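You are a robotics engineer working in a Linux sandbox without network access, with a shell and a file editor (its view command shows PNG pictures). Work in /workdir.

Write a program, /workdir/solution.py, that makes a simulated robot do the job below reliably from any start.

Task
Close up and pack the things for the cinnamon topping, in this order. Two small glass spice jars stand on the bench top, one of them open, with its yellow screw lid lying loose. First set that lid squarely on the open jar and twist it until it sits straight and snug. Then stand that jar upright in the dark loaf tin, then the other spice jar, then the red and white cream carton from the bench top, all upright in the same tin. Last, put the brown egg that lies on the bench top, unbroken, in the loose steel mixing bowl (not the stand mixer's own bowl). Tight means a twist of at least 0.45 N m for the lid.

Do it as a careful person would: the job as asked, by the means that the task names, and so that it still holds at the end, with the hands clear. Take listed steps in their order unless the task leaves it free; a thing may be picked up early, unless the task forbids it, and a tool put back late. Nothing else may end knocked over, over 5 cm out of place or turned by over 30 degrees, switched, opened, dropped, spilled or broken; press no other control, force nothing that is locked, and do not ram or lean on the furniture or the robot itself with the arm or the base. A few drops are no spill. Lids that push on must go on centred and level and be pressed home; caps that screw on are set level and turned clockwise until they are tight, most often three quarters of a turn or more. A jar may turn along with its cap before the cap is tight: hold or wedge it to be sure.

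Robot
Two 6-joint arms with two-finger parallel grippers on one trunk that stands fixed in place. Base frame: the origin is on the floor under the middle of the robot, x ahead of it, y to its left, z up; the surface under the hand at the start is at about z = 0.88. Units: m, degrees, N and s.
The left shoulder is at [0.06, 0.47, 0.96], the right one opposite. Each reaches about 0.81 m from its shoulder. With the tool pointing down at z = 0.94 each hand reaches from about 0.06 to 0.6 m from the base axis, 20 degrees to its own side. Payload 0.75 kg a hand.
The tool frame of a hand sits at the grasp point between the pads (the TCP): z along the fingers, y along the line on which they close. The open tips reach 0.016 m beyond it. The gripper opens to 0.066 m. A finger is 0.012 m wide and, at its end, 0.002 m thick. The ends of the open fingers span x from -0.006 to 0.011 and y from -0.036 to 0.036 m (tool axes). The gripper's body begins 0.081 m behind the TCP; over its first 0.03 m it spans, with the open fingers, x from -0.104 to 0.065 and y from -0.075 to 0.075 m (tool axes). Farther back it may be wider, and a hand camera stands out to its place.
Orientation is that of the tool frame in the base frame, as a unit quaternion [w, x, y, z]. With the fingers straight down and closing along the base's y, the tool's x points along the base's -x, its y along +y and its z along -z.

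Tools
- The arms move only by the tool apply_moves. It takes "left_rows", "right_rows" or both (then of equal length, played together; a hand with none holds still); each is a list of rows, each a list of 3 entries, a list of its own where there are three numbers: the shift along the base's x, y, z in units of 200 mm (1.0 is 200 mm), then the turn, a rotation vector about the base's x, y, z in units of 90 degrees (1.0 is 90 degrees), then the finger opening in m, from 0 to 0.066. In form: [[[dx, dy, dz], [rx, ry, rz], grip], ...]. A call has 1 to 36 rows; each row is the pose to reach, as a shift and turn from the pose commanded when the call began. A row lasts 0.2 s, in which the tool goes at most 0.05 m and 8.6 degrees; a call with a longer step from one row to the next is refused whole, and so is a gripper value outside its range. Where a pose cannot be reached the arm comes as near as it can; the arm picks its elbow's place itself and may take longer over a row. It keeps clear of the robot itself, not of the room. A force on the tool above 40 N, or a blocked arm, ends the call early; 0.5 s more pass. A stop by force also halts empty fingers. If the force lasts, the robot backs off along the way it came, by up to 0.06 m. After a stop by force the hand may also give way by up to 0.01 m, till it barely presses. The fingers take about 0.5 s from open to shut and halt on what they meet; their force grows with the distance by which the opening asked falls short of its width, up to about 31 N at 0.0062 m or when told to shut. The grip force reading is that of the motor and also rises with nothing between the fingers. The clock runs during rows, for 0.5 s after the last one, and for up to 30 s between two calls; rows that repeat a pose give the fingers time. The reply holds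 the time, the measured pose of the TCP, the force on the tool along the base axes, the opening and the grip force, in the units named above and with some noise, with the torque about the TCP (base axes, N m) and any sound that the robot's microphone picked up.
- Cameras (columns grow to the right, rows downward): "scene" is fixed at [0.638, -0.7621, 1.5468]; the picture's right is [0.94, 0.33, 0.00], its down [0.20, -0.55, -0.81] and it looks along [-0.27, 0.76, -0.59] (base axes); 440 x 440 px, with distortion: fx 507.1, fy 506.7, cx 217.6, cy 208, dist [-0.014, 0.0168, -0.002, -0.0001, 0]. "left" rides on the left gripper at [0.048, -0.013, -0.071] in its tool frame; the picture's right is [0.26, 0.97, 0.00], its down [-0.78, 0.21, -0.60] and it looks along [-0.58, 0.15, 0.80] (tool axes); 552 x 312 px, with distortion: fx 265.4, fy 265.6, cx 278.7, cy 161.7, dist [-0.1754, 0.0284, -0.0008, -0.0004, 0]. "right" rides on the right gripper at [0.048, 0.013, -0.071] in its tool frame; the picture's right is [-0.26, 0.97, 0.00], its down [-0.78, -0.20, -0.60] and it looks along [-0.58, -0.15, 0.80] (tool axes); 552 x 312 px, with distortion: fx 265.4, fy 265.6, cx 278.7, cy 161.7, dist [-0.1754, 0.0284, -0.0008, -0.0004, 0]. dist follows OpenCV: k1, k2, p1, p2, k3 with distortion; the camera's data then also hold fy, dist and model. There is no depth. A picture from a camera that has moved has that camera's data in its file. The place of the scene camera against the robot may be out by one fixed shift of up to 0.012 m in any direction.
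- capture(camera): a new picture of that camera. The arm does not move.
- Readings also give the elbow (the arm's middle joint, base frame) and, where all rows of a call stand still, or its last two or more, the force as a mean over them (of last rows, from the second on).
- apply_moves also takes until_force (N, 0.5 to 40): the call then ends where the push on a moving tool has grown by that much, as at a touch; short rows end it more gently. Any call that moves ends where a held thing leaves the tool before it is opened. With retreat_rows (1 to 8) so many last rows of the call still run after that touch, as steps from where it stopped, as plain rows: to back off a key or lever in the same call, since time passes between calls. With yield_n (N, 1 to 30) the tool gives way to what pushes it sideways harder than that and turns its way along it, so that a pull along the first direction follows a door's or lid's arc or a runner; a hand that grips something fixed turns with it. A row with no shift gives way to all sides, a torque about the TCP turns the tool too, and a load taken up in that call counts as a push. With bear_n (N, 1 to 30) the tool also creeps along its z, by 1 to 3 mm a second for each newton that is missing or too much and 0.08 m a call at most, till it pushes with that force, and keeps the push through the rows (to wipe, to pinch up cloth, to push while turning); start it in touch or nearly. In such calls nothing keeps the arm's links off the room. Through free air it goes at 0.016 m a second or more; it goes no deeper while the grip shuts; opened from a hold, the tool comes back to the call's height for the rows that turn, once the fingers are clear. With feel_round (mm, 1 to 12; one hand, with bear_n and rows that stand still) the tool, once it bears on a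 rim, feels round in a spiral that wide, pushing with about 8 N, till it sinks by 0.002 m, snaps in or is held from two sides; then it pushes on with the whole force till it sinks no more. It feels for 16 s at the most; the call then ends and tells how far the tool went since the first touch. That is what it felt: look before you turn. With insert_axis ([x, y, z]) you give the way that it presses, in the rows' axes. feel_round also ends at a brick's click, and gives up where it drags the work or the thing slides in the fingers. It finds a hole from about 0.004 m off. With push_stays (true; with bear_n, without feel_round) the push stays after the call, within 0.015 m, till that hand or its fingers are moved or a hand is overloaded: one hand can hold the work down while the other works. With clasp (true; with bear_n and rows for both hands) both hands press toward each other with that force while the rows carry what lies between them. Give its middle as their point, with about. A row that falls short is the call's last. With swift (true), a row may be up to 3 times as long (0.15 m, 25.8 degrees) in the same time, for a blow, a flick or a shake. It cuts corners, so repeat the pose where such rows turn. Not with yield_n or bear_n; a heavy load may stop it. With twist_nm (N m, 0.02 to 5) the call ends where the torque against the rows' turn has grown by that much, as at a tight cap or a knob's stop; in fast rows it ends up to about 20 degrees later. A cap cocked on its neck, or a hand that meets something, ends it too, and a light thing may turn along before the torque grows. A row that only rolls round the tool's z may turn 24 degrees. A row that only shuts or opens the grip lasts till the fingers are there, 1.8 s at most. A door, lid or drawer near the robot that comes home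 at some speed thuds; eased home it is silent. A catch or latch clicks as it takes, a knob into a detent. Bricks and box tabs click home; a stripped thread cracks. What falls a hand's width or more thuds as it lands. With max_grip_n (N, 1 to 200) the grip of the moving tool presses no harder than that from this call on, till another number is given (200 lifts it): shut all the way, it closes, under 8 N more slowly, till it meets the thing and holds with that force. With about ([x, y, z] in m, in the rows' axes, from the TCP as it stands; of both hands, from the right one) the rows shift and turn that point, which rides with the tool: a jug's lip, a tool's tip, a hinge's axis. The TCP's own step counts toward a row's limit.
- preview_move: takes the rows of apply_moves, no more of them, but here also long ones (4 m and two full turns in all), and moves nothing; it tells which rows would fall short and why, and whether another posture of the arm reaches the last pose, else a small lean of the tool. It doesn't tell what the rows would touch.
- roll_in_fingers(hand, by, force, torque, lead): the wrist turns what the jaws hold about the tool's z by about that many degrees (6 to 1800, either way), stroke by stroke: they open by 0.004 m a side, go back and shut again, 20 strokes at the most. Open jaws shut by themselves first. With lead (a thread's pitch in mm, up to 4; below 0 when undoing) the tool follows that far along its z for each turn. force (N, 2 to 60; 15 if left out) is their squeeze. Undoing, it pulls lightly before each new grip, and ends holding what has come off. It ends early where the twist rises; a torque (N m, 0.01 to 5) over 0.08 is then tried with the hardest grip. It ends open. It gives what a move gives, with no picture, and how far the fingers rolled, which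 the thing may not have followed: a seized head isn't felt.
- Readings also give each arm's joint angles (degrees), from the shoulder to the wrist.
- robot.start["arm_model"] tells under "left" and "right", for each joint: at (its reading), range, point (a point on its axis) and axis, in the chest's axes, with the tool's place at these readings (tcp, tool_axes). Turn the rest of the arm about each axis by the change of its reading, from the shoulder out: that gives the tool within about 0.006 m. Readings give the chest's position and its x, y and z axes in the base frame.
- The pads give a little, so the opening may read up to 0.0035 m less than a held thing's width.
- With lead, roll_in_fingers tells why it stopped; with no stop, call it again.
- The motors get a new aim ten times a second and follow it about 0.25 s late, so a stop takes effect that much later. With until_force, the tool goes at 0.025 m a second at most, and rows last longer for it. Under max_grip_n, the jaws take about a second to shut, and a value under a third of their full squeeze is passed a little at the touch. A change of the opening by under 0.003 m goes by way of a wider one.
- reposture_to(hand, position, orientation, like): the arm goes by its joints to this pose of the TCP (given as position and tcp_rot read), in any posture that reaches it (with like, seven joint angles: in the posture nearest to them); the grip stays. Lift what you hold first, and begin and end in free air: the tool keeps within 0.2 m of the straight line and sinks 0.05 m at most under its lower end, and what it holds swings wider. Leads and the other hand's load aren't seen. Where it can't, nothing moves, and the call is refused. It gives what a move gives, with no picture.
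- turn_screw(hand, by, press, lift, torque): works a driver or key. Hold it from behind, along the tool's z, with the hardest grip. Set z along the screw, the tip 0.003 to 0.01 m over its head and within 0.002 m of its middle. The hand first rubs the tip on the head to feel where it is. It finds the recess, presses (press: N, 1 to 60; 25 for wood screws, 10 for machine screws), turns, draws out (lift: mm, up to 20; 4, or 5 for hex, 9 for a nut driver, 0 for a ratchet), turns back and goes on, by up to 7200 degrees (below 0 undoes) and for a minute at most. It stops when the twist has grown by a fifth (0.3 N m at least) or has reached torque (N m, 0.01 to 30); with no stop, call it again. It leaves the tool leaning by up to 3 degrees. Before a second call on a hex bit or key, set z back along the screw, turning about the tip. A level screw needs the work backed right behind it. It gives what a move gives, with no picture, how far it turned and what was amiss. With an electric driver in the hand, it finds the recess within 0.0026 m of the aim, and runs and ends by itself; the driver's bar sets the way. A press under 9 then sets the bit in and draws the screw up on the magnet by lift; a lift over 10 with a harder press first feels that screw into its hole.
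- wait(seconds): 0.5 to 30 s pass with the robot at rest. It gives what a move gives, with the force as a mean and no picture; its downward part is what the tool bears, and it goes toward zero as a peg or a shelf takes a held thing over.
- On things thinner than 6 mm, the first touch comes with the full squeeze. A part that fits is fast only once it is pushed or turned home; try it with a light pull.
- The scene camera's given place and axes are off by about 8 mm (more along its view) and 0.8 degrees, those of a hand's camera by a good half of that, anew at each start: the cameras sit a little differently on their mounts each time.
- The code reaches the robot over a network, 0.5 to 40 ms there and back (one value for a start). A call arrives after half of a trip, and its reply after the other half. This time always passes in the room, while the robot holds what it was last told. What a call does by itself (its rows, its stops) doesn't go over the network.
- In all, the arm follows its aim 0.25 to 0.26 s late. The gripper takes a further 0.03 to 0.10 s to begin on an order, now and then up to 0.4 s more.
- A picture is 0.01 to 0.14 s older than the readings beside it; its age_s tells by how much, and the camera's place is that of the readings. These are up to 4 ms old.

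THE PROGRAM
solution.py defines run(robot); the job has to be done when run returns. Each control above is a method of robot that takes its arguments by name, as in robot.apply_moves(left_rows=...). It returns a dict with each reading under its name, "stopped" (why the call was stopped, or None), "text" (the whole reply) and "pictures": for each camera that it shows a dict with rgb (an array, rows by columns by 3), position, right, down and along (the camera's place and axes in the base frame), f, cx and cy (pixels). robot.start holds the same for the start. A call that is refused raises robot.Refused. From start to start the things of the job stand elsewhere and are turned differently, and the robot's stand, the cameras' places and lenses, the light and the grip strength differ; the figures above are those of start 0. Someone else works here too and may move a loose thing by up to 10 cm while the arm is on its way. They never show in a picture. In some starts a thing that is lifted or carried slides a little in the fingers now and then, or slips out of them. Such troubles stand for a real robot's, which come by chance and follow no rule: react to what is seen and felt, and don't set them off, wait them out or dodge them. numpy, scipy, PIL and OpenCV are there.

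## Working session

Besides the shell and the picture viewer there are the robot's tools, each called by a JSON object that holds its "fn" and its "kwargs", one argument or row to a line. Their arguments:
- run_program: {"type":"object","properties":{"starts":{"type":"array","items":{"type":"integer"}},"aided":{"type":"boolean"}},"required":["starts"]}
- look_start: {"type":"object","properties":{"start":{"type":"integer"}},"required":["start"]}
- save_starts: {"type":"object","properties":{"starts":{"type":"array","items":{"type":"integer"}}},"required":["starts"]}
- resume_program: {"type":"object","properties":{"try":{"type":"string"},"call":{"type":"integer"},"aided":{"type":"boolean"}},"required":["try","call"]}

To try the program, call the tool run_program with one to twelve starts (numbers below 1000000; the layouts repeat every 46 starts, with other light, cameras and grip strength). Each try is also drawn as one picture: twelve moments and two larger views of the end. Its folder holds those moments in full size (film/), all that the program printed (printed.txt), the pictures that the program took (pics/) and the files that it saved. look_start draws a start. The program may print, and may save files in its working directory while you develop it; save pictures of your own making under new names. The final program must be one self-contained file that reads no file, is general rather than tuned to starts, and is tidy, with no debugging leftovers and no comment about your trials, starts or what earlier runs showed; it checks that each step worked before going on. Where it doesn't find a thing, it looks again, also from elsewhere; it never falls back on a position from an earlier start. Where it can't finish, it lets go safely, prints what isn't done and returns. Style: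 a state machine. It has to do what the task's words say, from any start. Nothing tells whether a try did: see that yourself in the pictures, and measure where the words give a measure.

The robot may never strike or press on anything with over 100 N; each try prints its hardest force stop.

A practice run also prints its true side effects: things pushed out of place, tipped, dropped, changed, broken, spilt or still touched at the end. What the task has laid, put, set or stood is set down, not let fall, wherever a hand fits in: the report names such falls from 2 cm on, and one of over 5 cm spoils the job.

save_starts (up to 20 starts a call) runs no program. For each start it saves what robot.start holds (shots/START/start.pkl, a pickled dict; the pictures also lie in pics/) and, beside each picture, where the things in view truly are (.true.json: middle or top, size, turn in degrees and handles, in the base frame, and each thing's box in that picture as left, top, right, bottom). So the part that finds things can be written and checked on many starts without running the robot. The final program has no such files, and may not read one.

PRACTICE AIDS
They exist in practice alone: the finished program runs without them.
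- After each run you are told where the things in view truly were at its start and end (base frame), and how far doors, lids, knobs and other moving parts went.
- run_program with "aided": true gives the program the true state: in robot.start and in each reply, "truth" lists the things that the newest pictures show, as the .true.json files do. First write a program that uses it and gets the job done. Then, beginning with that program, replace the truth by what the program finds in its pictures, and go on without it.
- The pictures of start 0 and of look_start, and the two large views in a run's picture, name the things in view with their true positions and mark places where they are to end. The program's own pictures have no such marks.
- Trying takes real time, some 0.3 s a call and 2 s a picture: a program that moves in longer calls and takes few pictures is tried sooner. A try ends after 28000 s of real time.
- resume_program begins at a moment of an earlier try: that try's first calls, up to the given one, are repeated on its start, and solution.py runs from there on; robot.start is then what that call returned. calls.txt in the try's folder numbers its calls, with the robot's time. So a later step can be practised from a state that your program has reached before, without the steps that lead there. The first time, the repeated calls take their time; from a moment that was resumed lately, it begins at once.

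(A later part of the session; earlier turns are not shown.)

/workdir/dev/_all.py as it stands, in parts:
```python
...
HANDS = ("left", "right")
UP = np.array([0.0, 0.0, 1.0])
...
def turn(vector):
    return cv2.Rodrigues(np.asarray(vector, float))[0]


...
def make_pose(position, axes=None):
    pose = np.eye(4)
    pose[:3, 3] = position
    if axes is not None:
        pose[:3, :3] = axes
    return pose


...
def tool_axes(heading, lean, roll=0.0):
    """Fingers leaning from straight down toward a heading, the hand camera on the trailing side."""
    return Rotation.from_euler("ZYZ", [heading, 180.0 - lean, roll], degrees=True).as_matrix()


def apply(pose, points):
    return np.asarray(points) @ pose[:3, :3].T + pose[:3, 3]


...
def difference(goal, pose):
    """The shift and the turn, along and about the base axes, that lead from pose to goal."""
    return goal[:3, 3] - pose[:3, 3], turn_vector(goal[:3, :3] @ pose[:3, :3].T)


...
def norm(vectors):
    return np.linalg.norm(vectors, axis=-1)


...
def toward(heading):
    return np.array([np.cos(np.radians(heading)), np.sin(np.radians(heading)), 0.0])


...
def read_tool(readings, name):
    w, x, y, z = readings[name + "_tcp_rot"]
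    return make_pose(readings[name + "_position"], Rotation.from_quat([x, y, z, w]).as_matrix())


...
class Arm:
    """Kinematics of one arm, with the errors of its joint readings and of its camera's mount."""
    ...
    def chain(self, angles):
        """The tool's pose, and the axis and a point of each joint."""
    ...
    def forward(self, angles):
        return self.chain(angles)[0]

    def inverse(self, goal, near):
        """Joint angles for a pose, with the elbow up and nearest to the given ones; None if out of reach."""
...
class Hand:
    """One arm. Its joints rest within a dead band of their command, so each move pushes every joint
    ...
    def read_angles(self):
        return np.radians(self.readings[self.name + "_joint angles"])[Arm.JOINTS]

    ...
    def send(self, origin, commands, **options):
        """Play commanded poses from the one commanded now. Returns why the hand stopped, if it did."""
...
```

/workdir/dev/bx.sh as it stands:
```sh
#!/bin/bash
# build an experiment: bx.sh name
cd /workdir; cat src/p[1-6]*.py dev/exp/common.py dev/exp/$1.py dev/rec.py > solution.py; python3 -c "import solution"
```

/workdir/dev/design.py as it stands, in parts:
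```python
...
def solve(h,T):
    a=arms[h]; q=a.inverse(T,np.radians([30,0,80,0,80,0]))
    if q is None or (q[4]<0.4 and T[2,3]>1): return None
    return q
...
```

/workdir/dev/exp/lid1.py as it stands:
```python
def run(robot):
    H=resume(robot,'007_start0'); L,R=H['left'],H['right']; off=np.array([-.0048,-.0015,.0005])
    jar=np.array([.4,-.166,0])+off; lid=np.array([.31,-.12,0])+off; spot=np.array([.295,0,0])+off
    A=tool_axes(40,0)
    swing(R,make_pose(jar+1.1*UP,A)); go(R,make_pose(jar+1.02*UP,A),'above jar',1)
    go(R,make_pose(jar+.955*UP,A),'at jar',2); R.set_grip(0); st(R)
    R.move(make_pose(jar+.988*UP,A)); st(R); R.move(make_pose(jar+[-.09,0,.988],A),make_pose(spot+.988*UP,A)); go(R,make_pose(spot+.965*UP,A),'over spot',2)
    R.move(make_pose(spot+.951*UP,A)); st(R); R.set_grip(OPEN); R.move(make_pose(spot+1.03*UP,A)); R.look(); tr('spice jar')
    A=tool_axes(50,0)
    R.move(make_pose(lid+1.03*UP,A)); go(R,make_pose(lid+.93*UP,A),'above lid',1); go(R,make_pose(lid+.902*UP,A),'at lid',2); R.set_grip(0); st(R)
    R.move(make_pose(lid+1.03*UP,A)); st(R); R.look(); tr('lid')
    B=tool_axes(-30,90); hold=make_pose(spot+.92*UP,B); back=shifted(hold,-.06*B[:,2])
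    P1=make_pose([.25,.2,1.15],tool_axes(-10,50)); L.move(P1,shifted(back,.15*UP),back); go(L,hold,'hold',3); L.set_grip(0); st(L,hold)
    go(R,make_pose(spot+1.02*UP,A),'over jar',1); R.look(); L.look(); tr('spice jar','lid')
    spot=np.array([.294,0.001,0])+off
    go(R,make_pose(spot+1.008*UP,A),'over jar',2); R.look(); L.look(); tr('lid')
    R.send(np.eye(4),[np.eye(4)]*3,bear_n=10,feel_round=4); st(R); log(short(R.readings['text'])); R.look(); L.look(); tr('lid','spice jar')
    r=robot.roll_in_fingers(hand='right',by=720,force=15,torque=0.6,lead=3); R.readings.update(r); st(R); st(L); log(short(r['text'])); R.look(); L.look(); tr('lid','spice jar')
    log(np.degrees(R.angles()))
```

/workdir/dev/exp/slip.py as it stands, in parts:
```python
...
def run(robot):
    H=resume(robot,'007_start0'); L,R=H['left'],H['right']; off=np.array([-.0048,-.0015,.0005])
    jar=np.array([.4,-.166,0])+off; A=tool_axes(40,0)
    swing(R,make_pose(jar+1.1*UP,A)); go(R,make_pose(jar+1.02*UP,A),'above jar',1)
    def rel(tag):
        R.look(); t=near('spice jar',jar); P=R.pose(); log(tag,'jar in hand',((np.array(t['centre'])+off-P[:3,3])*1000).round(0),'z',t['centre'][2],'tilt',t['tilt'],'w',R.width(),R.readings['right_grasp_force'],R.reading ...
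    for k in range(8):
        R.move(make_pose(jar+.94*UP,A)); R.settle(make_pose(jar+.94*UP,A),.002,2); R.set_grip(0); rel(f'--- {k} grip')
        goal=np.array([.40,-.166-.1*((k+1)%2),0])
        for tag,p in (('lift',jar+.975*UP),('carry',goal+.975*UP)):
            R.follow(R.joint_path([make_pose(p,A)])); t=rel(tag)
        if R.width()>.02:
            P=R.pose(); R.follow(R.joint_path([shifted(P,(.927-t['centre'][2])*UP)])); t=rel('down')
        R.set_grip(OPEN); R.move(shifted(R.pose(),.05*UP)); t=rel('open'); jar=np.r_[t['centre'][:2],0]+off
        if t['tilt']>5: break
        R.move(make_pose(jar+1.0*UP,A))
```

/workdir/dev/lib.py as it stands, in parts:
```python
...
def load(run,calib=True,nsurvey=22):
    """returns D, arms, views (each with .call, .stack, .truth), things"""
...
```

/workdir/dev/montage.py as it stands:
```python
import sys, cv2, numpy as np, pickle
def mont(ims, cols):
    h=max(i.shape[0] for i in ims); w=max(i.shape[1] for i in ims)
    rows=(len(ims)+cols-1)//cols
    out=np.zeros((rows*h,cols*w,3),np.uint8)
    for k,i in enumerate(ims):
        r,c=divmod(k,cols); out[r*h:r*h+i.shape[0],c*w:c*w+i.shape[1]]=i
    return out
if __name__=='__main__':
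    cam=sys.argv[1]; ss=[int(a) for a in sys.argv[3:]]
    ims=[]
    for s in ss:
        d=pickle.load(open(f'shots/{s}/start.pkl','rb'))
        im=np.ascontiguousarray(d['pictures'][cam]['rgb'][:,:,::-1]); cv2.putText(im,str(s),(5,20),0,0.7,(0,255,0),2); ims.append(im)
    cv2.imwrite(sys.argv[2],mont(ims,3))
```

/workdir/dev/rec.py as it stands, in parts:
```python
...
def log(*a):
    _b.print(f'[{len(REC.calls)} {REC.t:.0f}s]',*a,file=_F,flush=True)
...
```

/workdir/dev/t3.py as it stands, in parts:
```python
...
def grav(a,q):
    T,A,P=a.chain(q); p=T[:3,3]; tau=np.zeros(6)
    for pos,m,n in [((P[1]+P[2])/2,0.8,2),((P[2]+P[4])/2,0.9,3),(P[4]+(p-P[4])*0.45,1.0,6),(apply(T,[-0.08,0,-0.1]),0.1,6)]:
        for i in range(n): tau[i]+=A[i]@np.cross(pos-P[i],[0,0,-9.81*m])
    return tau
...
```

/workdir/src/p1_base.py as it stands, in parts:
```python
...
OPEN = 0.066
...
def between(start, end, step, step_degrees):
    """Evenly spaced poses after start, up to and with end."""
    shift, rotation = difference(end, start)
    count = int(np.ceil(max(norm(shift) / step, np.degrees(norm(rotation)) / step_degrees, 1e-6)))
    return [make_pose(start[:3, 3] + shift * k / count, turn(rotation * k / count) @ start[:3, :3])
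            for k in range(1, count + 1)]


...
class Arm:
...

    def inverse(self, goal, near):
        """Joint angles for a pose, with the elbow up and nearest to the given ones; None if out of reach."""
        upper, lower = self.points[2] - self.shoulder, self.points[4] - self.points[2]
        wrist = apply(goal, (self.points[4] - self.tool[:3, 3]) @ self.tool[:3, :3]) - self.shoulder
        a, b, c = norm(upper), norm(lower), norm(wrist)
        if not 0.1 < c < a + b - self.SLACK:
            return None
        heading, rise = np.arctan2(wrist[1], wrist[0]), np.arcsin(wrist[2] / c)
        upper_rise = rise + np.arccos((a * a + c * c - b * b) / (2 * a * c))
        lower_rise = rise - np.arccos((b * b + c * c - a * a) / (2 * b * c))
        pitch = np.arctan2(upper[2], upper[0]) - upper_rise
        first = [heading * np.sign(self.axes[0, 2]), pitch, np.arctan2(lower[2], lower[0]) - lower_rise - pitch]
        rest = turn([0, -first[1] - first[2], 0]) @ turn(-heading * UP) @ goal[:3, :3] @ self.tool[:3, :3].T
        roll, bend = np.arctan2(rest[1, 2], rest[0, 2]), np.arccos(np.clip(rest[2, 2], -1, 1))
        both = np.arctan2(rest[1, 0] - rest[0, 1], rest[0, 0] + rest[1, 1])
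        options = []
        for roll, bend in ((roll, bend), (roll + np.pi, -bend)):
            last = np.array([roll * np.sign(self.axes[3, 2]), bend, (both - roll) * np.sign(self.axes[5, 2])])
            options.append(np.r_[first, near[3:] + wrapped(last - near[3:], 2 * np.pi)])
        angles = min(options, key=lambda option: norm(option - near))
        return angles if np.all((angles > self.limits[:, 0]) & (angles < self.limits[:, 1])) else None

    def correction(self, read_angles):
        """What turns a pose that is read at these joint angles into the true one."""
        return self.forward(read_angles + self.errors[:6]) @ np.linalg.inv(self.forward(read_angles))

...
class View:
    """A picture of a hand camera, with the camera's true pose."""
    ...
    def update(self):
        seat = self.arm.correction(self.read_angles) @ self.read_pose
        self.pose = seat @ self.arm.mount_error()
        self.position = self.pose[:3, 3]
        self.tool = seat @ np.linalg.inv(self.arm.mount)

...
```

```bash
cd /workdir/dev; cat > t5.py <<'EOF'
from lib import *
exec(open('t3.py').read().split('for run in')[0])
def seq(calls,start,h,a):
    cmd=read_tool(start,h); qp=np.radians(start[h+'_joint angles'])[Arm.JOINTS]; R=[]; prevq=qp
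    for n,kw,r,st in calls:
        if h+'_rows' not in kw: continue
        if r['stopped']: break
        c0=cmd; C=[make_pose(c0[:3,3]+np.array(row[0])*.2,turn(np.array(row[1])*np.pi/2)@c0[:3,:3]) for row in kw[h+'_rows']]; cmd=C[-1]
        q=np.radians(r[h+'_joint angles'])[Arm.JOINTS]; T,A,P=a.chain(q); Jm=np.vstack([np.cross(A,T[:3,3]-P).T,A.T])
        tau=Jm.T@np.r_[r[h+'_wrist_force'],r[h+'_wrist_torque']]
        R.append(dict(d=np.r_[difference(cmd,read_tool(r,h))],J=Jm,dq=q-qp,tau=tau,g=grav(a,q),q=q,C=C,rd=read_tool(r,h),w=r[h+'_width'],fk=difference(T,read_tool(r,h))[0])); qp=q
    return R
D7=pickle.load(open('../runs/007_start0/log.pkl','rb'))
for ext,h in (('008','right'),('011','right'),('008','left')):
    D=pickle.load(open(f'../runs/{ext}_start0/log.pkl','rb')); a=Arm(h,D7['start'])
    R=seq(D7['calls'][:45]+D['calls'],D7['start'],h,a)
    print('fk err',np.abs([r['fk'] for r in R]).max(0)*1000)
    A=np.vstack([np.hstack([np.eye(6),r['J']*r['g'],r['J']*r['tau']]) for r in R]); y=np.concatenate([r['d'] for r in R]); w=np.tile([1,1,1,.3,.3,.3],len(R))
    A=A*w[:,None]; x=np.linalg.solve(A.T@A+1e-5*np.eye(18),A.T@(y*w)); res=((y*w-A@x)/w).reshape(-1,6)
    print(ext,h,len(R),'bias',x[:3]*1000,np.degrees(x[3:6]),'g',np.degrees(x[7:11]),'f',np.degrees(x[12:]),'res',res[:,:3].std(0)*1000,np.degrees(res[:,3:].std(0)).round(2))
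    if ext=='008' and h=='right':
      for r in R:
        # joint lag at the pushed row and the final row
        Ji=np.linalg.inv(r['J']); lag=lambda C:np.degrees(Ji@(np.r_[difference(C,r['rd'])]-x[:6]))
        print('dq',np.degrees(r['dq'][:3]),'pushed lag',lag(r['C'][-2])[:5],'final lag',lag(r['C'][-1])[:5],'tau',r['tau'][:5],'g',r['g'][1:3])
EOF
python3 t5.py
```

```text
fk err [0.64 0.62 0.63]
008 right 44 bias [ 1.31  2.34 -6.15] [-0.73 -0.34 -0.11] g [-0.1  -0.1   0.95  1.2 ] f [-0.11 -0.25  0.26 -0.04 -0.23  0.16] res [1.85 1.92 2.48] [0.44 0.46 0.26]
dq [-91.7 -56.7  52.3] pushed lag [ 0.18  0.81 -0.91 -0.64  0.45] final lag [ 0.26  0.21 -0.46 -0.61  0.37] tau [0.42 0.11 0.85 0.43 0.15] g [0.51 4.25]
dq [117.2  18.2 -20.4] pushed lag [-0.97 -0.08 -0.7   1.53 -0.76] final lag [-1.12 -0.68 -0.24  1.53 -0.66] tau [ 0.65  0.34 -0.31  0.41  0.05] g [2.47 4.09]
dq [-48.1  43.4 -32.5] pushed lag [-0.66  1.13 -3.09  1.55  1.61] final lag [-0.51  0.53 -2.65  1.55  1.72] tau [-0.46  1.12  2.67  0.3   2.17] g [8.17 4.53]
dq [-13.6  -7.9   8.7] pushed lag [-0.57 -1.94 -0.41  1.1   1.08] final lag [-0.43 -1.31 -0.92  1.11  1.21] tau [-0.56 -2.16 -6.55  0.28 -4.68] g [7.43 4.68]
dq [ 18.8   4.  -21.1] pushed lag [ 0.21  0.41 -1.26 -0.19  0.98] final lag [ 0.05 -0.18 -0.83 -0.18  0.89] tau [-0.3   1.62  2.72  0.28  2.17] g [7.43 4.22]
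dq [10.4  1.4 11.8] pushed lag [-0.28  0.47 -0.89  0.39  0.64] final lag [-0.43 -0.13 -1.35  0.38  0.75] tau [-0.07  2.92  4.64  0.79  3.01] g [8.   4.63]
dq [ -8.2  16.2 -18.1] pushed lag [-0.56  0.67 -2.26  1.31  1.84] final lag [-0.41  0.06 -1.78  1.31  1.73] tau [-0.07 -1.79 -2.94 -0.21 -2.68] g [9.18 4.18]
dq [ 35.2 -17.1  22.7] pushed lag [-0.26 -2.35  0.04  0.72  0.2 ] final lag [-0.41 -1.73 -0.45  0.71  0.32] tau [ 1.47 -1.04 -4.9  -0.24 -3.96] g [7.68 4.42]
dq [-37.3  -5.    6.8] pushed lag [-0.21 -1.19 -0.67  0.16  0.94] final lag [-0.05 -0.59 -1.12  0.16  0.84] tau [-0.26  0.62 -1.11 -0.07 -1.2 ] g [6.95 4.26]
dq [ 18.1 -20.4  29.3] pushed lag [ 0.47 -2.07  0.82 -0.72 -0.74] final lag [ 0.33 -1.47  0.37 -0.73 -0.63] tau [ 0.88 -0.09 -3.1   0.05 -1.85] g [5.03 4.83]
dq [-25.   33.4 -57.9] pushed lag [-0.03 -1.83  2.24 -0.36 -2.17] final lag [ 0.12 -2.43  2.69 -0.35 -2.27] tau [-0.88 -3.35 -4.42 -0.28 -3.08] g [8.11 3.98]
dq [ 17.1 -18.2  15.2] pushed lag [ 0.33 -1.91  0.34 -0.24  0.07] final lag [ 0.17 -1.28 -0.18 -0.24  0.21] tau [-0.04  1.63  1.61  0.01  0.41] g [6.02 3.95]
dq [-11.   13.3   8.3] pushed lag [ 0.44  0.33 -0.47 -0.15  0.36] final lag [ 0.59 -0.26 -0.95 -0.14  0.47] tau [-0.28  0.    0.57 -0.17  0.49] g [8.13 4.53]
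dq [ 1.3  0.3 16.9] pushed lag [ 0.12 -0.71 -0.27 -0.08  0.29] final lag [-0.02 -1.33 -0.7  -0.09  0.38] tau [ 0.2   0.87  0.23  0.05 -0.14] g [8.29 4.66]
dq [-0.7 -0.2 -0.9] pushed lag [-0.05 -2.41 -0.71 -0.01  0.22] final lag [ 0.1  -1.8  -0.29 -0.    0.12] tau [ 0.43  1.71  0.59  0.08 -0.56] g [8.28 4.67]
dq [ 0.  -0.5  0.4] pushed lag [ 0.38 -2.4   0.22 -0.23  0.16] final lag [ 0.24 -1.8  -0.24 -0.23  0.26] tau [ 0.28 -1.22 -5.97  0.1  -3.95] g [8.24 4.68]
dq [ 0.3  0.2 10.5] pushed lag [ 0.22 -0.21  0.5  -0.15 -0.19] final lag [ 0.08 -0.77 -0.   -0.15 -0.07] tau [-0.45 -0.75 -0.41 -0.2   0.11] g [8.18 4.6 ]
dq [-0.1  1.3  0. ] pushed lag [-0.11 -0.08 -0.71 -0.03  0.42] final lag [ 0.04 -0.68 -0.27 -0.03  0.52] tau [ 0.01 -0.75 -1.41  0.11 -0.91] g [8.29 4.57]
dq [-0.3  0.1 -0.2] pushed lag [ 0.12  0.   -0.9  -0.35  0.45] final lag [ 0.27 -0.6  -0.46 -0.35  0.35] tau [ 0.13 -0.89 -1.09  0.02 -0.27] g [8.29 4.56]
dq [ 0.4  0.  -0.1] pushed lag [ 0.24 -0.23 -1.02 -0.16  0.31] final lag [ 0.09 -0.53 -0.58 -0.16  0.41] tau [-0.26 -0.79 -1.51 -0.12 -0.66] g [8.3  4.56]
dq [0.  0.  0.1] pushed lag [ 0.08 -0.52 -0.6  -0.16  0.42] final lag [ 0.08 -0.52 -0.6  -0.16  0.42] tau [-0.24 -0.84 -0.98 -0.11 -0.25] g [8.29 4.56]
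dq [ -0.2  -0.3 -16.2] pushed lag [-0.02 -0.7  -0.63 -0.21 -0.  ] final lag [ 0.12 -1.3  -0.16 -0.21 -0.11] tau [ 0.05  3.74  5.93 -0.13  2.73] g [8.35 4.65]
dq [ 22.1  19.  -32.9] pushed lag [ 0.27  0.11 -1.39 -0.24  0.38] final lag [ 0.12 -0.47 -0.99 -0.24  0.3 ] tau [-0.35  3.87  5.87 -0.09  4.63] g [9.97 4.46]
dq [-0.1 -3.2 23.5] pushed lag [-0.19 -1.95 -0.83  0.01  0.51] final lag [-0.04 -1.35 -1.3   0.02  0.62] tau [ 0.01  0.39 -1.69 -0.05 -1.68] g [9.89 4.65]
dq [-0.3 -0.1 -2.1] pushed lag [-0.13 -2.01 -1.33  0.12  0.44] final lag [ 0.02 -1.41 -0.89  0.12  0.34] tau [0.53 3.11 3.1  0.16 1.1 ] g [9.9  4.67]
dq [0.  0.  0.6] pushed lag [ 0.23 -2.23 -0.38 -0.03  0.4 ] final lag [ 0.09 -1.62 -0.84 -0.03  0.51] tau [ 0.12 -0.58 -3.95 -0.04 -3.25] g [9.9  4.67]
dq [0. 0. 0.] pushed lag [ 0.32 -2.28 -1.03 -0.02  0.65] final lag [ 0.18 -1.66 -1.01 -0.02  0.57] tau [0.01 3.13 2.36 0.08 0.33] g [9.9  4.66]
dq [ 0.2  0.  -0.2] pushed lag [ 0.2  -2.3  -0.97  0.07  0.51] final lag [ 0.06 -1.69 -0.94  0.07  0.6 ] tau [0.11 3.68 3.46 0.05 1.12] g [9.9  4.67]
dq [ 0.  -0.4  2.5] pushed lag [-0.16 -1.4  -0.29  0.17  0.39] final lag [-0.01 -1.36 -0.75  0.17  0.49] tau [ 0.53 -0.65 -2.75  0.15 -2.16] g [9.87 4.67]
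dq [0. 0. 0.] pushed lag [-0.01 -1.36 -0.74  0.17  0.48] final lag [-0.01 -1.36 -0.74  0.17  0.48] tau [-0.15 -0.38 -2.7  -0.03 -2.24] g [9.87 4.67]
dq [ -0.2   2.7 -20.7] pushed lag [ 0.    0.33 -1.6  -0.07  0.8 ] final lag [ 0.1  -0.26 -1.16 -0.07  0.7 ] tau [ 0.07 -1.5  -1.44  0.05 -0.58] g [9.95 4.53]
dq [ -8.9 -23.9  41.4] pushed lag [-0.09 -2.04 -0.23 -0.26  0.27] final lag [ 0.06 -1.43 -0.7  -0.26  0.38] tau [-0.11 -0.33 -4.27 -0.04 -2.8 ] g [7.7  4.65]
dq [ 0.   1.7 14.4] pushed lag [ 0.08 -0.24  0.25 -0.12  0.08] final lag [ 0.04 -0.81 -0.24 -0.12  0.19] tau [0.35 0.74 2.22 0.26 1.1 ] g [7.69 4.45]
dq [0.  0.7 0. ] pushed lag [ 0.14  0.17 -0.95 -0.19  0.25] final lag [ 0.08 -0.43 -0.51 -0.19  0.16] tau [0.26 1.69 5.05 0.07 2.52] g [7.74 4.42]
dq [ 0.   0.5 -0.3] pushed lag [ 0.16  0.15 -0.95 -0.28 -0.06] final lag [ 0.09 -0.45 -0.5  -0.28 -0.01] tau [0.29 1.17 3.56 0.08 1.8 ] g [7.78 4.41]
dq [0.  1.9 2.5] pushed lag [ 0.18  0.08  0.28 -0.1  -0.31] final lag [ 0.11 -0.5  -0.18 -0.1  -0.21] tau [-0.16  0.27  1.92 -0.02  1.27] g [7.87 4.28]
dq [0.  0.  0.4] pushed lag [ 0.22 -0.3   0.02 -0.37 -0.07] final lag [ 0.15 -0.45 -0.44 -0.37  0.03] tau [-0.11  1.12  3.5  -0.14  1.67] g [7.85 4.27]
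dq [ 0.   0.  -0.4] pushed lag [ 0.16 -0.25 -0.68 -0.39  0.06] final lag [ 0.09 -0.41 -0.23 -0.4  -0.04] tau [-0.07 -0.03  0.62  0.04  0.57] g [7.87 4.28]
dq [0.1 0.  0.3] pushed lag [ 0.1  -0.23  0.09 -0.15 -0.13] final lag [ 0.03 -0.38 -0.36 -0.16 -0.03] tau [-0.6  -0.91 -0.37 -0.19  0.27] g [7.85 4.27]
dq [0.1 0.  0. ] pushed lag [-0.12 -0.42 -0.34 -0.37  0.11] final lag [-0.12 -0.42 -0.34 -0.37  0.11] tau [0.33 0.4  1.46 0.22 0.83] g [7.86 4.27]
dq [ -0.3  -3.7 -17.6] pushed lag [-0.09 -2.48 -0.65 -0.19  0.56] final lag [ 0.04 -1.84 -0.27 -0.19  0.49] tau [ 0.06 -0.89 -5.73  0.05 -3.72] g [7.82 4.65]
dq [  9.3  21.3 -35.2] pushed lag [ 0.03 -0.69  0.03 -0.08 -0.11] final lag [-0.12 -1.27  0.45 -0.08 -0.19] tau [ 0.06 -3.19 -4.82  0.06 -3.2 ] g [9.9 4.6]
dq [-0.4  0.   0.4] pushed lag [-0.14 -0.14 -0.58 -0.27  0.07] final lag [ 0.01 -0.73 -0.16 -0.27 -0.02] tau [-0.04  0.11  1.12 -0.06  1.2 ] g [9.9  4.59]
dq [ 0.2  0.4 -0.5] pushed lag [ 0.13 -0.13 -0.43 -0.21 -0.06] final lag [-0.02 -0.72  0.01 -0.21 -0.15] tau [0.05 4.38 7.66 0.1  5.66] g [9.93 4.59]
fk err [0.63 0.82 0.6 ]
011 right 89 bias [ 0.96  2.27 -7.16] [-0.94 -0.23 -0.13] g [-0.11 -0.15  0.94  1.36] f [-0.1  -0.33  0.22  0.01 -0.21  1.1 ] res [2.2  1.77 2.19] [0.31 0.38 0.2 ]
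fk err [0.55 0.69 0.54]
008 left 20 bias [ 1.58 -0.42 -1.97] [0.19 0.43 0.  ] g [-0.11 -0.06 -0.27 -0.21] f [ 0.01 -0.11  0.12 -0.16 -0.1  -1.19] res [1.1  1.17 1.81] [0.29 0.26 0.22]
```

```bash
cd /workdir/dev; cat > exp/ident.py <<'EOF'
def run(robot):
    rd=dict(robot.start); H={n:Hand(robot,n,rd) for n in HANDS}; rng=np.random.default_rng(1)
    park={n:make_pose([0.2,s*0.52,1.17],tool_axes(0,15)) for n,s in zip(HANDS,(1,-1))}
    cmd={n:read_tool(rd,n) for n in HANDS}; qc={n:H[n].read_angles() for n in HANDS}
    def to(n,q,hold=0):
        h=H[n]; k=int(np.ceil(np.abs((q-qc[n])*[1.5,1.5,1.5,1,1,1]).max()/np.radians(7)+1e-6))
        C=[h.arm.forward(a) for a in np.linspace(qc[n],q,k+1)[1:]]; C+=[C[-1]]*hold
        s=h.send(cmd[n],C); d=q-qc[n]; cmd[n]=C[-1]; qc[n]=q
        REC.notes.append(dict(n=n,qc=q,d=d,q=h.read_angles(),rd=read_tool(rd,n),cmd=C[-1],F=rd[n+'_wrist_force'],hold=hold,stop=s))
        if s: log(s)
    Q0=np.radians([30,0,80,0,80,0])
    to('right',H['right'].arm.inverse(park['right'],Q0))
    for n,s in zip(HANDS,(1,-1)):
        h=H[n]; c=0
        while c<16:
            hd=-s*rng.uniform(0,65); r=rng.uniform(.2,.68); lean=rng.uniform(0,50)
            p=h.arm.shoulder+r*toward(hd); p[2]=rng.uniform(1.13,1.2)
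            if p[0]>.55 or p[0]<.15: continue
            q=h.arm.inverse(make_pose(p,tool_axes(hd+rng.uniform(-50,50),lean,rng.uniform(-30,30))),Q0)
            if q is None or q[2]<np.radians(25) or q[4]<np.radians(25): continue
            c+=1; to(n,q); to(n,q+1e-9,8)
            sg=rng.choice([-1,1],6)
            to(n,q+np.radians([2,2.5,3,3,3,3])*sg,8); to(n,q,8)
        to(n,h.arm.inverse(park[n],Q0))
EOF
./bx.sh ident
```

```text
(no output)
```

{"fn": "run_program", "kwargs": {
  "starts": [0,3,7]
}}

```text
start 0: the program ran to its end; ended at 333 s after 131 calls; force stops 0; side effects: none; picture: runs/012_start0/film.png
truly, at the start (base frame, m): spice jar middle [0.4, -0.166, 0.93], turned 113.0 degrees; tin top [0.416, 0.02, 0.884], turned 93.0 degrees; spice jar middle [0.299, 0.19, 0.93], turned 9.0 degrees; single cream carton middle [0.435, 0.357, 0.946], turned -38.0 degrees; egg middle [0.285, -0.323, 0.899], turned 34.0 degrees; bowl top [0.661, -0.28, 0.884], turned -158.0 degrees; lid middle [0.435, 0.357, 1.011], turned -38.0 degrees; lid middle [0.31, -0.12, 0.889], turned -90.0 degrees; loaf tin middle [0.416, 0.02, 0.915], turned 93.0 degrees; lid middle [0.299, 0.19, 0.974], turned 9.0 degrees; stand mixer beater middle [0.7, 0.49, 1.011], turned to 0.0 degrees (shut 0.0, open 180.0); mixer bowl middle [0.7, 0.472, 0.996], turned -90.0 degrees; microwave power dial middle [0.646, 0.741, 1.074], turned to 180.0 degrees (shut 0.0, open 180.0)
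truly, at the end (base frame, m): spice jar middle [0.4, -0.166, 0.93], turned 113.0 degrees; tin top [0.416, 0.02, 0.884], turned 93.0 degrees; spice jar middle [0.299, 0.19, 0.93], turned 9.0 degrees; single cream carton middle [0.435, 0.357, 0.946], turned -38.0 degrees; egg middle [0.285, -0.323, 0.899], turned 34.0 degrees; bowl top [0.661, -0.28, 0.884], turned -158.0 degrees; lid middle [0.435, 0.357, 1.011], turned -38.0 degrees; lid middle [0.299, 0.19, 0.974], turned 9.0 degrees; baking tray middle [0.384, -0.753, 0.893], turned -82.0 degrees; stiff baking liner middle [0.384, -0.753, 0.882], turned -82.0 degrees
truly, parts that move: stand mixer beater turns from 0 (shut) to 180 (open) degrees: 0 at the start, 0 to 0 on the way, 0 at the end; microwave power dial turns from 0 (shut) to 180 (open) degrees: 180 at the start, 180 to 180 on the way, 180 at the end; stand mixer head turns from 0 (shut) to 50 (open) degrees: -0 at the start, -0 to -0 on the way, -0 at the end; top steel cabinet drawer slides from 0 (shut) to 475 (open) mm: 0 at the start, 0 to 0 on the way, 0 at the end; microwave timer dial turns from 0 (shut) to 300 (open) degrees: 0 at the start, 0 to 0 on the way, 0 at the end

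start 3: the program ran to its end; ended at 336 s after 131 calls; force stops 0; side effects: none; picture: runs/012_start3/film.png
truly, at the start (base frame, m): spice jar middle [0.462, -0.124, 0.93], turned -93.0 degrees; tin top [0.49, 0.05, 0.884], turned -90.0 degrees; spice jar middle [0.342, 0.222, 0.93], turned -71.0 degrees; single cream carton middle [0.444, 0.397, 0.946], turned 5.0 degrees; egg middle [0.366, -0.208, 0.9], turned -123.0 degrees; lid middle [0.342, 0.222, 0.974], turned -71.0 degrees; lid middle [0.36, -0.07, 0.889], turned -90.0 degrees; loaf tin middle [0.49, 0.05, 0.915], turned -90.0 degrees
truly, at the end (base frame, m): spice jar middle [0.462, -0.124, 0.93], turned -93.0 degrees; tin top [0.49, 0.05, 0.884], turned -90.0 degrees; spice jar middle [0.342, 0.222, 0.93], turned -71.0 degrees; single cream carton middle [0.444, 0.397, 0.946], turned 5.0 degrees; egg middle [0.366, -0.208, 0.9], turned -123.0 degrees; lid middle [0.444, 0.397, 1.011], turned 5.0 degrees; lid middle [0.342, 0.222, 0.974], turned -71.0 degrees; baking tray middle [0.434, -0.703, 0.893], turned -82.0 degrees; stiff baking liner middle [0.434, -0.703, 0.882], turned -82.0 degrees
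truly, parts that move: stand mixer beater turns from 0 (shut) to 180 (open) degrees: 0 at the start, 0 to 0 on the way, 0 at the end; stand mixer head turns from 0 (shut) to 50 (open) degrees: -0 at the start, -0 to -0 on the way, -0 at the end; top steel cabinet drawer slides from 0 (shut) to 475 (open) mm: 0 at the start, 0 to 0 on the way, 0 at the end; microwave power dial turns from 0 (shut) to 180 (open) degrees: 180 at the start, 180 to 180 on the way, 180 at the end

start 7: the program ran to its end; ended at 337 s after 131 calls; force stops 0; side effects: none; picture: runs/012_start7/film.png
truly, at the start (base frame, m): spice jar middle [0.546, -0.276, 0.93], turned 94.0 degrees; tin top [0.468, -0.034, 0.884], turned 88.0 degrees; spice jar middle [0.352, 0.054, 0.93], turned -147.0 degrees; single cream carton middle [0.339, 0.185, 0.946], turned 106.0 degrees; egg middle [0.379, -0.316, 0.899], turned 15.0 degrees; bowl top [0.71, -0.167, 0.884], turned 95.0 degrees; lid middle [0.36, -0.17, 0.889], turned -90.0 degrees; lid middle [0.352, 0.054, 0.974], turned -147.0 degrees; lid middle [0.339, 0.185, 1.011], turned 106.0 degrees; loaf tin middle [0.468, -0.034, 0.915], turned 88.0 degrees
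truly, at the end (base frame, m): spice jar middle [0.546, -0.276, 0.93], turned 94.0 degrees; tin top [0.468, -0.034, 0.884], turned 88.0 degrees; spice jar middle [0.352, 0.054, 0.93], turned -147.0 degrees; single cream carton middle [0.339, 0.185, 0.946], turned 106.0 degrees; egg middle [0.379, -0.316, 0.899], turned 15.0 degrees; bowl top [0.71, -0.167, 0.884], turned 95.0 degrees; lid middle [0.339, 0.185, 1.011], turned 106.0 degrees
truly, parts that move: stand mixer beater turns from 0 (shut) to 180 (open) degrees: 0 at the start, 0 to 0 on the way, 0 at the end; stand mixer head turns from 0 (shut) to 50 (open) degrees: -0 at the start, -0 to -0 on the way, -0 at the end; top steel cabinet drawer slides from 0 (shut) to 475 (open) mm: 0 at the start, 0 to 0 on the way, 0 at the end; microwave power dial turns from 0 (shut) to 180 (open) degrees: 180 at the start, 180 to 180 on the way, 180 at the end; microwave timer dial turns from 0 (shut) to 300 (open) degrees: 0 at the start, 0 to 0 on the way, 0 at the end
```

```bash
cd /workdir/dev; cat > t6.py <<'EOF'
from lib import *
def levers(a,q):
    T,A,P=a.chain(q)
    # gravity torque per unit mass at: elbow, wrist, tcp, and tool x offset
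    def tq(pos,n): return np.array([A[i]@np.cross(pos-P[i],-UP) if i<n else 0 for i in range(6)])
    return np.array([tq(P[2],2),tq(P[4],3),tq(T[:3,3],6),tq(apply(T,[-0.1,0,0]),6)-tq(T[:3,3],6)])
for s in (0,3,7):
    D=pickle.load(open(f'../runs/012_start{s}/log.pkl','rb'))
    for h in HANDS:
        a=Arm(h,D['start']); N=[n for n in D['notes'] if n['n']==h]; R=[]; last=None
        for n in N:
            if norm(n['d'])>1e-6: last=n['d']
            T,A,P=a.chain(n['qc']); J=np.vstack([np.cross(A,T[:3,3]-P).T,A.T])
            if n['hold']: R.append((np.r_[difference(n['rd'],n['cmd'])],J,np.sign(last)*(np.abs(last)>.03),levers(a,n['q']),np.abs(last).min()>.03))
        R=[r for r in R if r[4]]
        # lag_j = k_j*G_j + s_j*(f_j + h_j*|G_j|)
        def G(L): return np.array([1.2,1.0,.45,.15])@L*9.81
        def row(J,sg,L):
            g=G(L); return np.hstack([np.eye(6),-J*g,J*sg,(J*sg*np.abs(g))[:,1:3],-J[:,3:]*L[3,3:]])
        A=np.vstack([row(*r[1:4]) for r in R]); y=np.concatenate([r[0] for r in R]); w=np.tile([1,1,1,.3,.3,.3],len(R))
        A=A*w[:,None]; x=np.linalg.solve(A.T@A+1e-5*np.eye(A.shape[1]),A.T@(y*w)); res=((y*w-A@x)/w).reshape(-1,6); d=np.degrees
        print(s,h[0],len(R),'b',x[:3]*1000,d(x[3:6]),'g',d(x[7:11]),'f',d(x[12:18]),'h',d(x[18:20]),'x',d(x[20:]),'res',res[:,:3].std(0)*1000,d(res[:,3:].std(0)))
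EOF
python3 t6.py
```

```text
0 l 46 b [-1.38  0.68  2.43] [-0.18 -0.16  0.12] g [-0.15 -0.13 -0.6  -0.09] f [-0.16 -0.61 -0.06 -0.12 -0.18 -0.2 ] h [-0.06 -0.07] x [ 6.79  6.3  -1.02] res [1.52 1.27 1.07] [0.16 0.18 0.16]
0 r 45 b [-1.98 -2.81  9.01] [0.61 0.21 0.31] g [-0.15 -0.19 -0.64  0.05] f [-0.12 -0.61 -0.76 -0.12 -0.18 -0.13] h [-0.05  0.08] x [ 5.49  7.99 -1.59] res [1.43 1.45 1.04] [0.34 0.51 0.26]
3 l 46 b [-2.56  4.63 12.13] [-0.46  0.57 -0.53] g [-0.14 -0.27  0.54  1.01] f [-0.19 -0.62 -0.53 -0.13 -0.21 -0.1 ] h [-0.04  0.04] x [-1.1  10.43 -1.36] res [0.96 0.67 0.79] [0.4  0.44 0.37]
3 r 45 b [-2.59 -3.13 10.15] [0.76 0.21 0.35] g [-0.15 -0.19 -0.63 -0.03] f [-0.15 -0.48 -0.87 -0.11 -0.16 -0.19] h [-0.05  0.11] x [4.8  8.49 0.56] res [0.91 0.82 0.68] [0.35 0.56 0.27]
7 l 46 b [-0.96  0.55  2.63] [-0.17 -0.17 -0.02] g [-0.13 -0.15 -0.59 -0.06] f [-0.12 -0.49 -0.42 -0.11 -0.19 -0.24] h [-0.07  0.  ] x [ 7.56  5.68 -1.49] res [1.2  1.21 1.19] [0.14 0.18 0.16]
7 r 45 b [-2.56 -2.8   7.56] [0.54 0.07 0.23] g [-0.15 -0.19 -0.34  0.02] f [-0.12 -0.42 -0.38 -0.11 -0.2  -0.18] h [-0.06 -0.01] x [4.59 8.33 0.18] res [1.26 1.39 0.98] [0.21 0.38 0.22]
```

```bash
cd /workdir/dev; cat > t7.py <<'EOF'
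from lib import *
from scipy.optimize import least_squares
def levers(a,q):
    T,A,P=a.chain(q)
    def tq(pos,n): return np.array([A[i]@np.cross(pos-P[i],-UP) if i<n else 0 for i in range(6)])
    return np.array([tq(P[2],2),tq(P[4],3),tq(T[:3,3],6),tq(apply(T,[0,0,-0.1]),6)-tq(T[:3,3],6),tq(apply(T,[-0.1,0,0]),6)-tq(T[:3,3],6)])
d=np.degrees
S=[]; TR=[]
for s in (0,3,7):
    D=pickle.load(open(f'../runs/012_start{s}/log.pkl','rb'))
    for h in HANDS:
        a=Arm(h,D['start']); N=[n for n in D['notes'] if n['n']==h]; R=[]; last=None
        for i,n in enumerate(N):
            if norm(n['d'])>1e-6: last=n['d']
            else:
                k=np.ceil(np.abs(last*[1.5,1.5,1.5,1,1,1]).max()/np.radians(7)); TR.append((last/k,n['q']-N[i-1]['q']))
            T,A,P=a.chain(n['qc']); J=np.vstack([np.cross(A,T[:3,3]-P).T,A.T])
            if n['hold']: R.append((np.linalg.solve(J,np.r_[difference(n['rd'],n['cmd'])]),np.linalg.inv(J),np.sign(last),levers(a,n['q']),np.abs(last).min()>.03,J))
        S.append([np.array(z) for z in zip(*[r for r in R if r[4]])])
TR=np.array(TR); print('late motion per deg/row',(TR[:,0]*TR[:,1]).sum(0)/(TR[:,0]**2).sum(0),'rms',d(TR[:,1].std(0)))
def res(x,sep=False):
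    out=[]
    for k,(y,Ji,sg,L,_,J) in enumerate(S):
        g=np.einsum('k,nkj->nj',np.r_[x[:2],1,x[2:4]],L); sag=g*x[4:10]; fr=x[10:16]+np.abs(sag)*x[16:22]
        e=y-sag+fr*sg-Ji@x[22+6*k:28+6*k]; e=np.einsum('nij,nj->ni',J,e); out.append(e*[1,1,1,.3,.3,.3]*1000)
    return out if sep else np.r_[np.concatenate(out).ravel(),x[4]*100,x[16]*10]
x0=np.r_[1,1,.5,.1,[.02]*6,[.005]*6,[0]*6,np.zeros(36)]
r=least_squares(res,x0,loss='soft_l1'); x=r.x
print('mass',x[:4],'compl deg',d(x[4:10]),'fric',d(x[10:16]),'prop',x[16:22]); print(x[22:].reshape(6,6)*[1000,1000,1000,57,57,57])
for o in res(x,True): print(o.std(0))
for k in (0,2): print(d(np.einsum('nij,nj->ni',S[k][1],res(x,True)[k]/[1,1,1,.3,.3,.3]/1000))[:24].T)
EOF
python3 t7.py
```

```text
late motion per deg/row [0.04 0.05 0.07 0.05 0.04 0.02] rms [0.15 0.12 0.22 0.15 0.15 0.16]
mass [5.   5.52 2.   0.  ] compl deg [    0.       0.33     0.43 -1421.45 -3356.17  1582.52] fric [0.13 0.56 0.44 0.14 0.2  0.2 ] prop [ 0.    0.37 -0.06 -0.14 -0.03 -0.65]
[[-1.55  0.62  3.31 -0.22 -0.14  0.05]
 [-1.74 -2.9   8.57  0.6   0.23  0.25]
 [-1.59  3.81 10.07 -0.67  0.57 -0.4 ]
 [-2.17 -2.74  9.5   0.86  0.19  0.35]
 [-1.11  0.66  3.95 -0.31 -0.25  0.03]
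 [-2.04 -2.04  7.36  0.71 -0.06  0.26]]
[1.28 1.23 1.33 0.92 1.25 1.09]
[1.38 1.43 1.2  1.71 2.45 1.35]
[1.17 0.72 0.96 2.03 2.17 1.47]
[0.82 0.85 0.74 1.92 3.16 1.37]
[1.38 1.22 1.29 1.26 0.89 0.75]
[1.2  1.34 1.21 1.07 2.46 1.09]
[[ 0.49  0.73  0.58  0.68  0.75  0.17 -0.05 -0.08 -0.71 -0.61 -0.7   0.18  0.2   0.12  0.13  0.38  0.19  0.05 -0.02 -0.41  0.58  0.6   0.47  0.15]
 [-0.11 -0.09  0.17 -0.13 -0.49  0.54  0.17  0.07  0.32  0.21  0.22  0.54  0.23  0.74 -0.35 -0.19 -0.35  0.66  0.11  0.09 -0.01 -0.5  -0.48 -0.54]
 [ 0.01 -0.03 -0.31  0.19  0.61 -1.25 -0.62 -0.12 -0.   -0.15 -0.14 -1.1  -0.36 -1.29  0.45  0.07  0.17 -0.99 -0.21  0.25  0.21  0.5   0.77  0.91]
 [-0.82 -0.92 -0.84 -0.61 -0.58 -0.4  -0.21 -0.29  0.55  0.32  0.51  0.14  0.29  0.46 -0.04 -0.25 -0.15  0.05 -0.    0.75 -0.48 -0.41 -0.37 -0.36]
 [ 0.34  0.07  0.48 -0.13 -0.34  0.47  0.18  0.17  0.19  0.31  0.39  0.37  0.15  0.93 -0.27  0.06  0.02  0.46 -0.02  0.04 -0.08 -0.37 -0.38 -0.51]
 [ 0.81  1.26  0.83  0.87  0.86 -0.16 -0.12 -0.32 -0.59 -0.51 -0.72  0.41  0.32  0.42  0.23  0.28  0.01  0.08 -0.09 -1.01  0.56  0.94  0.48  0.63]]
[[ 0.17  0.3   0.23 -0.19  0.06  0.05  0.11  0.1  -0.06 -0.23  0.02 -0.11  0.02 -0.06  0.05 -0.33 -0.2  -0.03 -0.08 -0.09  0.45 -0.01 -0.21  0.15]
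 [-0.51 -0.5  -0.46  0.2  -0.01 -0.79 -0.77 -0.84  0.57  0.75  0.58  1.03  0.82  0.84 -0.31 -0.12 -0.21  0.42  0.33  0.4  -0.76 -0.58 -0.84 -0.11]
 [ 1.04  0.86  0.96 -0.14 -0.08  0.86  0.92  1.13 -0.5  -0.62 -0.59 -1.84 -1.3  -1.47  0.41 -0.02  0.09 -0.97 -0.77 -1.19  0.95  0.76  1.14  0.41]
 [-0.29 -0.05 -0.22  0.25  0.13 -0.05  0.15  0.12 -0.29 -0.16 -0.23 -0.13 -0.3  -0.12 -0.01  0.54  0.48 -0.24 -0.11  0.18 -0.19  0.33  0.4  -0.01]
 [-1.25 -0.88 -1.39  0.28  0.29 -0.75 -0.79 -0.91  0.51  0.65  0.74  1.56  1.25  1.22 -0.28  0.02  0.12  0.91  0.76  1.07 -0.91 -0.9  -1.37 -0.32]
 [ 0.05  0.22  0.35 -0.2   0.09  0.4   0.28  0.32  0.18  0.04  0.4   0.26  0.3   0.07  0.5   0.41  0.41 -0.07  0.2  -0.24  0.72  0.27  0.34  0.07]]
```

```bash
cd /workdir/dev; python3 - <<'EOF'
s=open('t7.py').read()
s=s.replace("np.linalg.inv(J),np.sign","np.linalg.inv(J)@np.block([[np.eye(3),np.zeros((3,3))],[np.zeros((3,3)),T[:3,:3]]]),np.sign")
s=s[:s.index("for k in (0,2)")]
s=s.replace("x[4]*100,x[16]*10]","x[4]*100,x[16]*10,x[21]*10,x[9]*10]")
open('t7.py','w').write(s)
EOF
python3 t7.py
```

```text
late motion per deg/row [0.04 0.05 0.07 0.05 0.04 0.02] rms [0.15 0.12 0.22 0.15 0.15 0.16]
mass [ 2.62  9.63 -3.59 -0.44] compl deg [0.   0.25 0.12 0.97 0.45 1.6 ] fric [0.13 0.39 0.2  0.11 0.2  0.18] prop [ 0.    0.5   0.47  0.01 -0.18 -0.  ]
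[[-1.17  0.2   2.57 -0.07 -0.73 -0.11]
 [-1.1  -2.35  7.69 -0.97 -0.53 -0.03]
 [-1.55  3.38  9.29  1.17 -0.55 -0.08]
 [-1.66 -2.56  8.49 -1.09 -0.56  0.  ]
 [-1.26  0.28  2.98  0.02 -0.75  0.02]
 [-1.81 -2.28  6.29 -0.7  -0.66  0.  ]]
[1.25 1.21 1.18 0.68 0.79 0.71]
[1.3  1.27 1.08 0.63 0.7  0.72]
[0.51 0.51 0.73 0.7  0.74 0.75]
[0.51 0.66 0.67 0.63 0.67 0.7 ]
[1.12 1.03 1.14 0.58 0.67 0.67]
[1.24 1.24 1.27 0.72 0.7  0.67]
```

```bash
cd /workdir/dev; cat >> t7.py <<'EOF'
def res(x,sep=False):
    out=[]
    for k,(y,Ji,sg,L,_,J) in enumerate(S):
        g=np.einsum('k,nkj->nj',np.r_[x[:2],1,1,x[2]],L); sag=g*np.r_[0,x[3:7],0]*x[-36+6*k]; fr=x[7:13]+np.abs(sag)*np.r_[0,x[13:15],0,0,0]
        fr=fr*np.r_[x[-36+6*k+1:][:3],1,1,1]
        e=y-sag+fr*sg-Ji@x[15+6*k:21+6*k]; e=np.einsum('nij,nj->ni',J,e); out.append(e*[1,1,1,.3,.3,.3]*1000)
    return out if sep else np.r_[np.concatenate(out).ravel(),(x[-36:]-1)*3]
x0=np.r_[1,1,.1,[.02]*4,[.005]*6,.3,.3,np.zeros(36),np.ones(36)]
x=least_squares(res,x0,loss='soft_l1').x
print('mass',x[:3],'compl deg',d(x[3:7]),'fric',d(x[7:13]),'prop',x[13:15]); print(x[-36:].reshape(6,6)[:,:4])
for o in res(x,True): print(o.std(0))
g=np.einsum('k,nkj->nj',np.r_[x[:2],1,1,x[2]],S[0][3]); print(d(g*np.r_[0,x[3:7],0])[::6])
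EOF
python3 t7.py | tail -22
```

```text
[1.24 1.24 1.27 0.72 0.7  0.67]
mass [ 0.49  0.83 -0.08] compl deg [1.43 0.67 5.47 2.62] fric [0.14 0.4  0.2  0.11 0.19 0.18] prop [0.49 0.49]
[[1.01 1.12 1.07 0.92]
 [1.01 0.89 1.07 1.06]
 [0.98 1.14 0.99 0.88]
 [1.   1.03 0.93 1.  ]
 [0.99 0.83 1.02 1.01]
 [1.01 0.92 0.88 1.08]]
[1.25 1.21 1.04 0.68 0.68 0.68]
[1.31 1.25 1.01 0.54 0.6  0.7 ]
[0.5  0.52 0.65 0.71 0.71 0.74]
[0.43 0.64 0.58 0.62 0.65 0.7 ]
[1.12 1.03 1.12 0.58 0.66 0.66]
[1.19 1.21 1.02 0.72 0.64 0.67]
[[ 0.    0.77  0.41  0.03  0.16 -0.  ]
 [ 0.    0.88  0.34 -0.04  0.03 -0.  ]
 [ 0.    1.15  0.36 -0.15  0.04  0.  ]
 [ 0.    1.34  0.39 -0.22  0.09  0.  ]
 [ 0.    1.15  0.4   0.02  0.15 -0.  ]
 [ 0.    0.68  0.37 -0.03  0.03  0.  ]
 [ 0.    1.01  0.34 -0.05  0.04  0.  ]
 [ 0.    0.99  0.36 -0.11  0.03 -0.  ]]
```

```bash
cd /workdir; cat > src/p5_hand.py <<'EOF'


# ---------------------------------------------------------------------------------------------
# Moving a hand
# ---------------------------------------------------------------------------------------------

class Setback(Exception):
    """A step did not work as planned."""


class Hand:
    """One arm. Its soft joints sag under their own weight and stick within a dead band of their
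    command, so every command leads the wanted angles by just that much."""

    COMPLIANCE = np.radians([0.0, 3.3, 1.55, 0.0, 0.0, 0.0])
    FRICTION = np.radians([0.13, 0.36, 0.18, 0.10, 0.17, 0.15])

    def __init__(self, robot, name, readings):
        self.robot, self.name, self.readings = robot, name, readings
        self.arm = Arm(name, robot.start)
        self.grip = OPEN
        self.aim = self.read_angles() - self.give(self.read_angles())[0]

    def read_angles(self):
        return np.radians(self.readings[self.name + "_joint angles"])[Arm.JOINTS]

    def angles(self):
        return self.arm.inverse(self.pose(), self.read_angles(), strict=False)

    def pose(self):
        return self.arm.correction(self.read_angles()) @ read_tool(self.readings, self.name)

    def width(self):
        return self.readings[self.name + "_width"]

    def look(self):
        picture = self.robot.capture(camera=self.name)["pictures"][self.name]
        return View(picture, self.arm, self.read_angles(), self.width())

    def give(self, angles):
        """The sag and the dead band of each joint."""
        tool, axes, points = self.arm.chain(angles)
        weight_centre = 0.21 * points[2] + 0.36 * points[4] + 0.43 * apply(tool, [0.0, 0.0, -0.1])
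        sag = self.COMPLIANCE * (axes * np.cross(UP, weight_centre - points)).sum(1)
        return sag, self.FRICTION + 0.45 * np.abs(sag)

    def play(self, aims, **options):
        """Command these joint angles one after another. Returns why the hand stopped, if it did."""
        poses = [self.arm.forward(self.aim)]
        for aim in aims:
            poses += between(poses[-1], self.arm.forward(aim), 0.045, 8.0)
        for first in range(0, len(poses) - 1, 36):
            steps = [difference(pose, poses[first]) for pose in poses[first + 1:first + 37]]
            rows = [[list(shift / 0.2), list(rotation / (np.pi / 2)), self.grip] for shift, rotation in steps]
            self.readings.update(self.robot.apply_moves(**{self.name + "_rows": rows}, **options))
            if self.readings["stopped"]:
                self.aim = self.read_angles()
                return self.readings["stopped"]
        self.aim = aims[-1]
        return None

    def follow(self, path, free=True, **options):
        """Run along a path of true joint angles that begins at the present ones."""
        path = path - self.arm.errors[:6]
        sag, band = self.give(path[0])
        lead, aims = np.clip((self.aim - path[0] + sag) / band, -1, 1), []
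        for before, angles in zip(path, path[1:]):
            sag, band = self.give(angles)
            lead = np.clip(lead + (angles - before) / np.radians(0.05), -1, 1)
            aims.append(angles - sag + band * lead)
        stop = self.play(aims + aims[-1:] * 2, **options)
        if free and not stop:
            self.aim = self.aim + self.angles() - self.arm.errors[:6] - path[-1]
        return stop

    def relax(self):
        """Take the command back to where the arm stands, so that it pushes on nothing."""
        angles = self.angles() - self.arm.errors[:6]
        self.play([angles - self.give(angles)[0]])

    def joint_path(self, goals, step=0.03, step_degrees=6.0, start=None):
        """Joint angles along straight lines through the goals; None if the arm cannot follow them."""
        path = [self.angles() if start is None else start]
        pose = self.arm.forward(path[0])
        for goal in goals:
            for pose in between(pose, goal, step, step_degrees):
                angles = self.arm.inverse(pose, path[-1])
                if angles is None or np.abs(angles - path[-1])[3:].max() > 0.7:
                    return None
                path.append(angles)
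        return np.array(path)

    def move(self, *goals, step=0.03, step_degrees=6.0, **options):
        path = self.joint_path(goals, step, step_degrees)
        if path is None:
            raise Setback(f"the {self.name} arm cannot reach a pose")
        if self.follow(path, **options):
            raise Setback(f"the {self.name} arm was stopped: {self.readings['stopped']}")

    def settle(self, goal, tolerance=0.001, tries=4):
        """Correct the pose until it is within the tolerance."""
        for _ in range(tries):
            shift, rotation = difference(goal, self.pose())
            if norm(shift) < tolerance and norm(rotation) < 10 * tolerance:
                break
            self.move(goal)

    def set_grip(self, opening, **options):
        self.grip = opening
        return self.play([self.aim] * 2, **options)
EOF
python3 - <<'EOF'
s=open('/workdir/src/p1_base.py').read()
s=s.replace('''    def inverse(self, goal, near):
        """Joint angles for a pose, with the elbow up and nearest to the given ones; None if out of reach."""''','''    def inverse(self, goal, near, strict=True):
        """Joint angles for a pose, with the elbow up and nearest to the given ones; None if out of reach."""''')
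s=s.replace('''        if not 0.1 < c < a + b - self.SLACK:
            return None
''','''        if strict and not 0.1 < c < a + b - self.SLACK:
            return None
        c = min(c, a + b - 1e-9)
''')
s=s.replace('''        return angles if np.all((angles > self.limits[:, 0]) & (angles < self.limits[:, 1])) else None
''','''        within = np.all((angles > self.limits[:, 0]) & (angles < self.limits[:, 1]))
        return angles if within or not strict else None
''')
open('/workdir/src/p1_base.py','w').write(s)
s=open('/workdir/dev/exp/lid1.py').read()
s=s.replace("R.send(np.eye(4),[np.eye(4)]*3,","R.play([R.aim]*3,").replace("jar+.955*UP","jar+.94*UP").replace(".988",".973").replace("spot+.965*UP","spot+.95*UP").replace("R.move(make_pose(spot+.951*UP,A))","R.move(make_pose(spot+.936*UP,A),free=False)").replace("L.set_grip(0);","L.set_grip(0); L.relax();")
open('/workdir/dev/exp/lid1.py','w').write(s)
EOF
dev/bx.sh lid1
```

```text
(no output)
```

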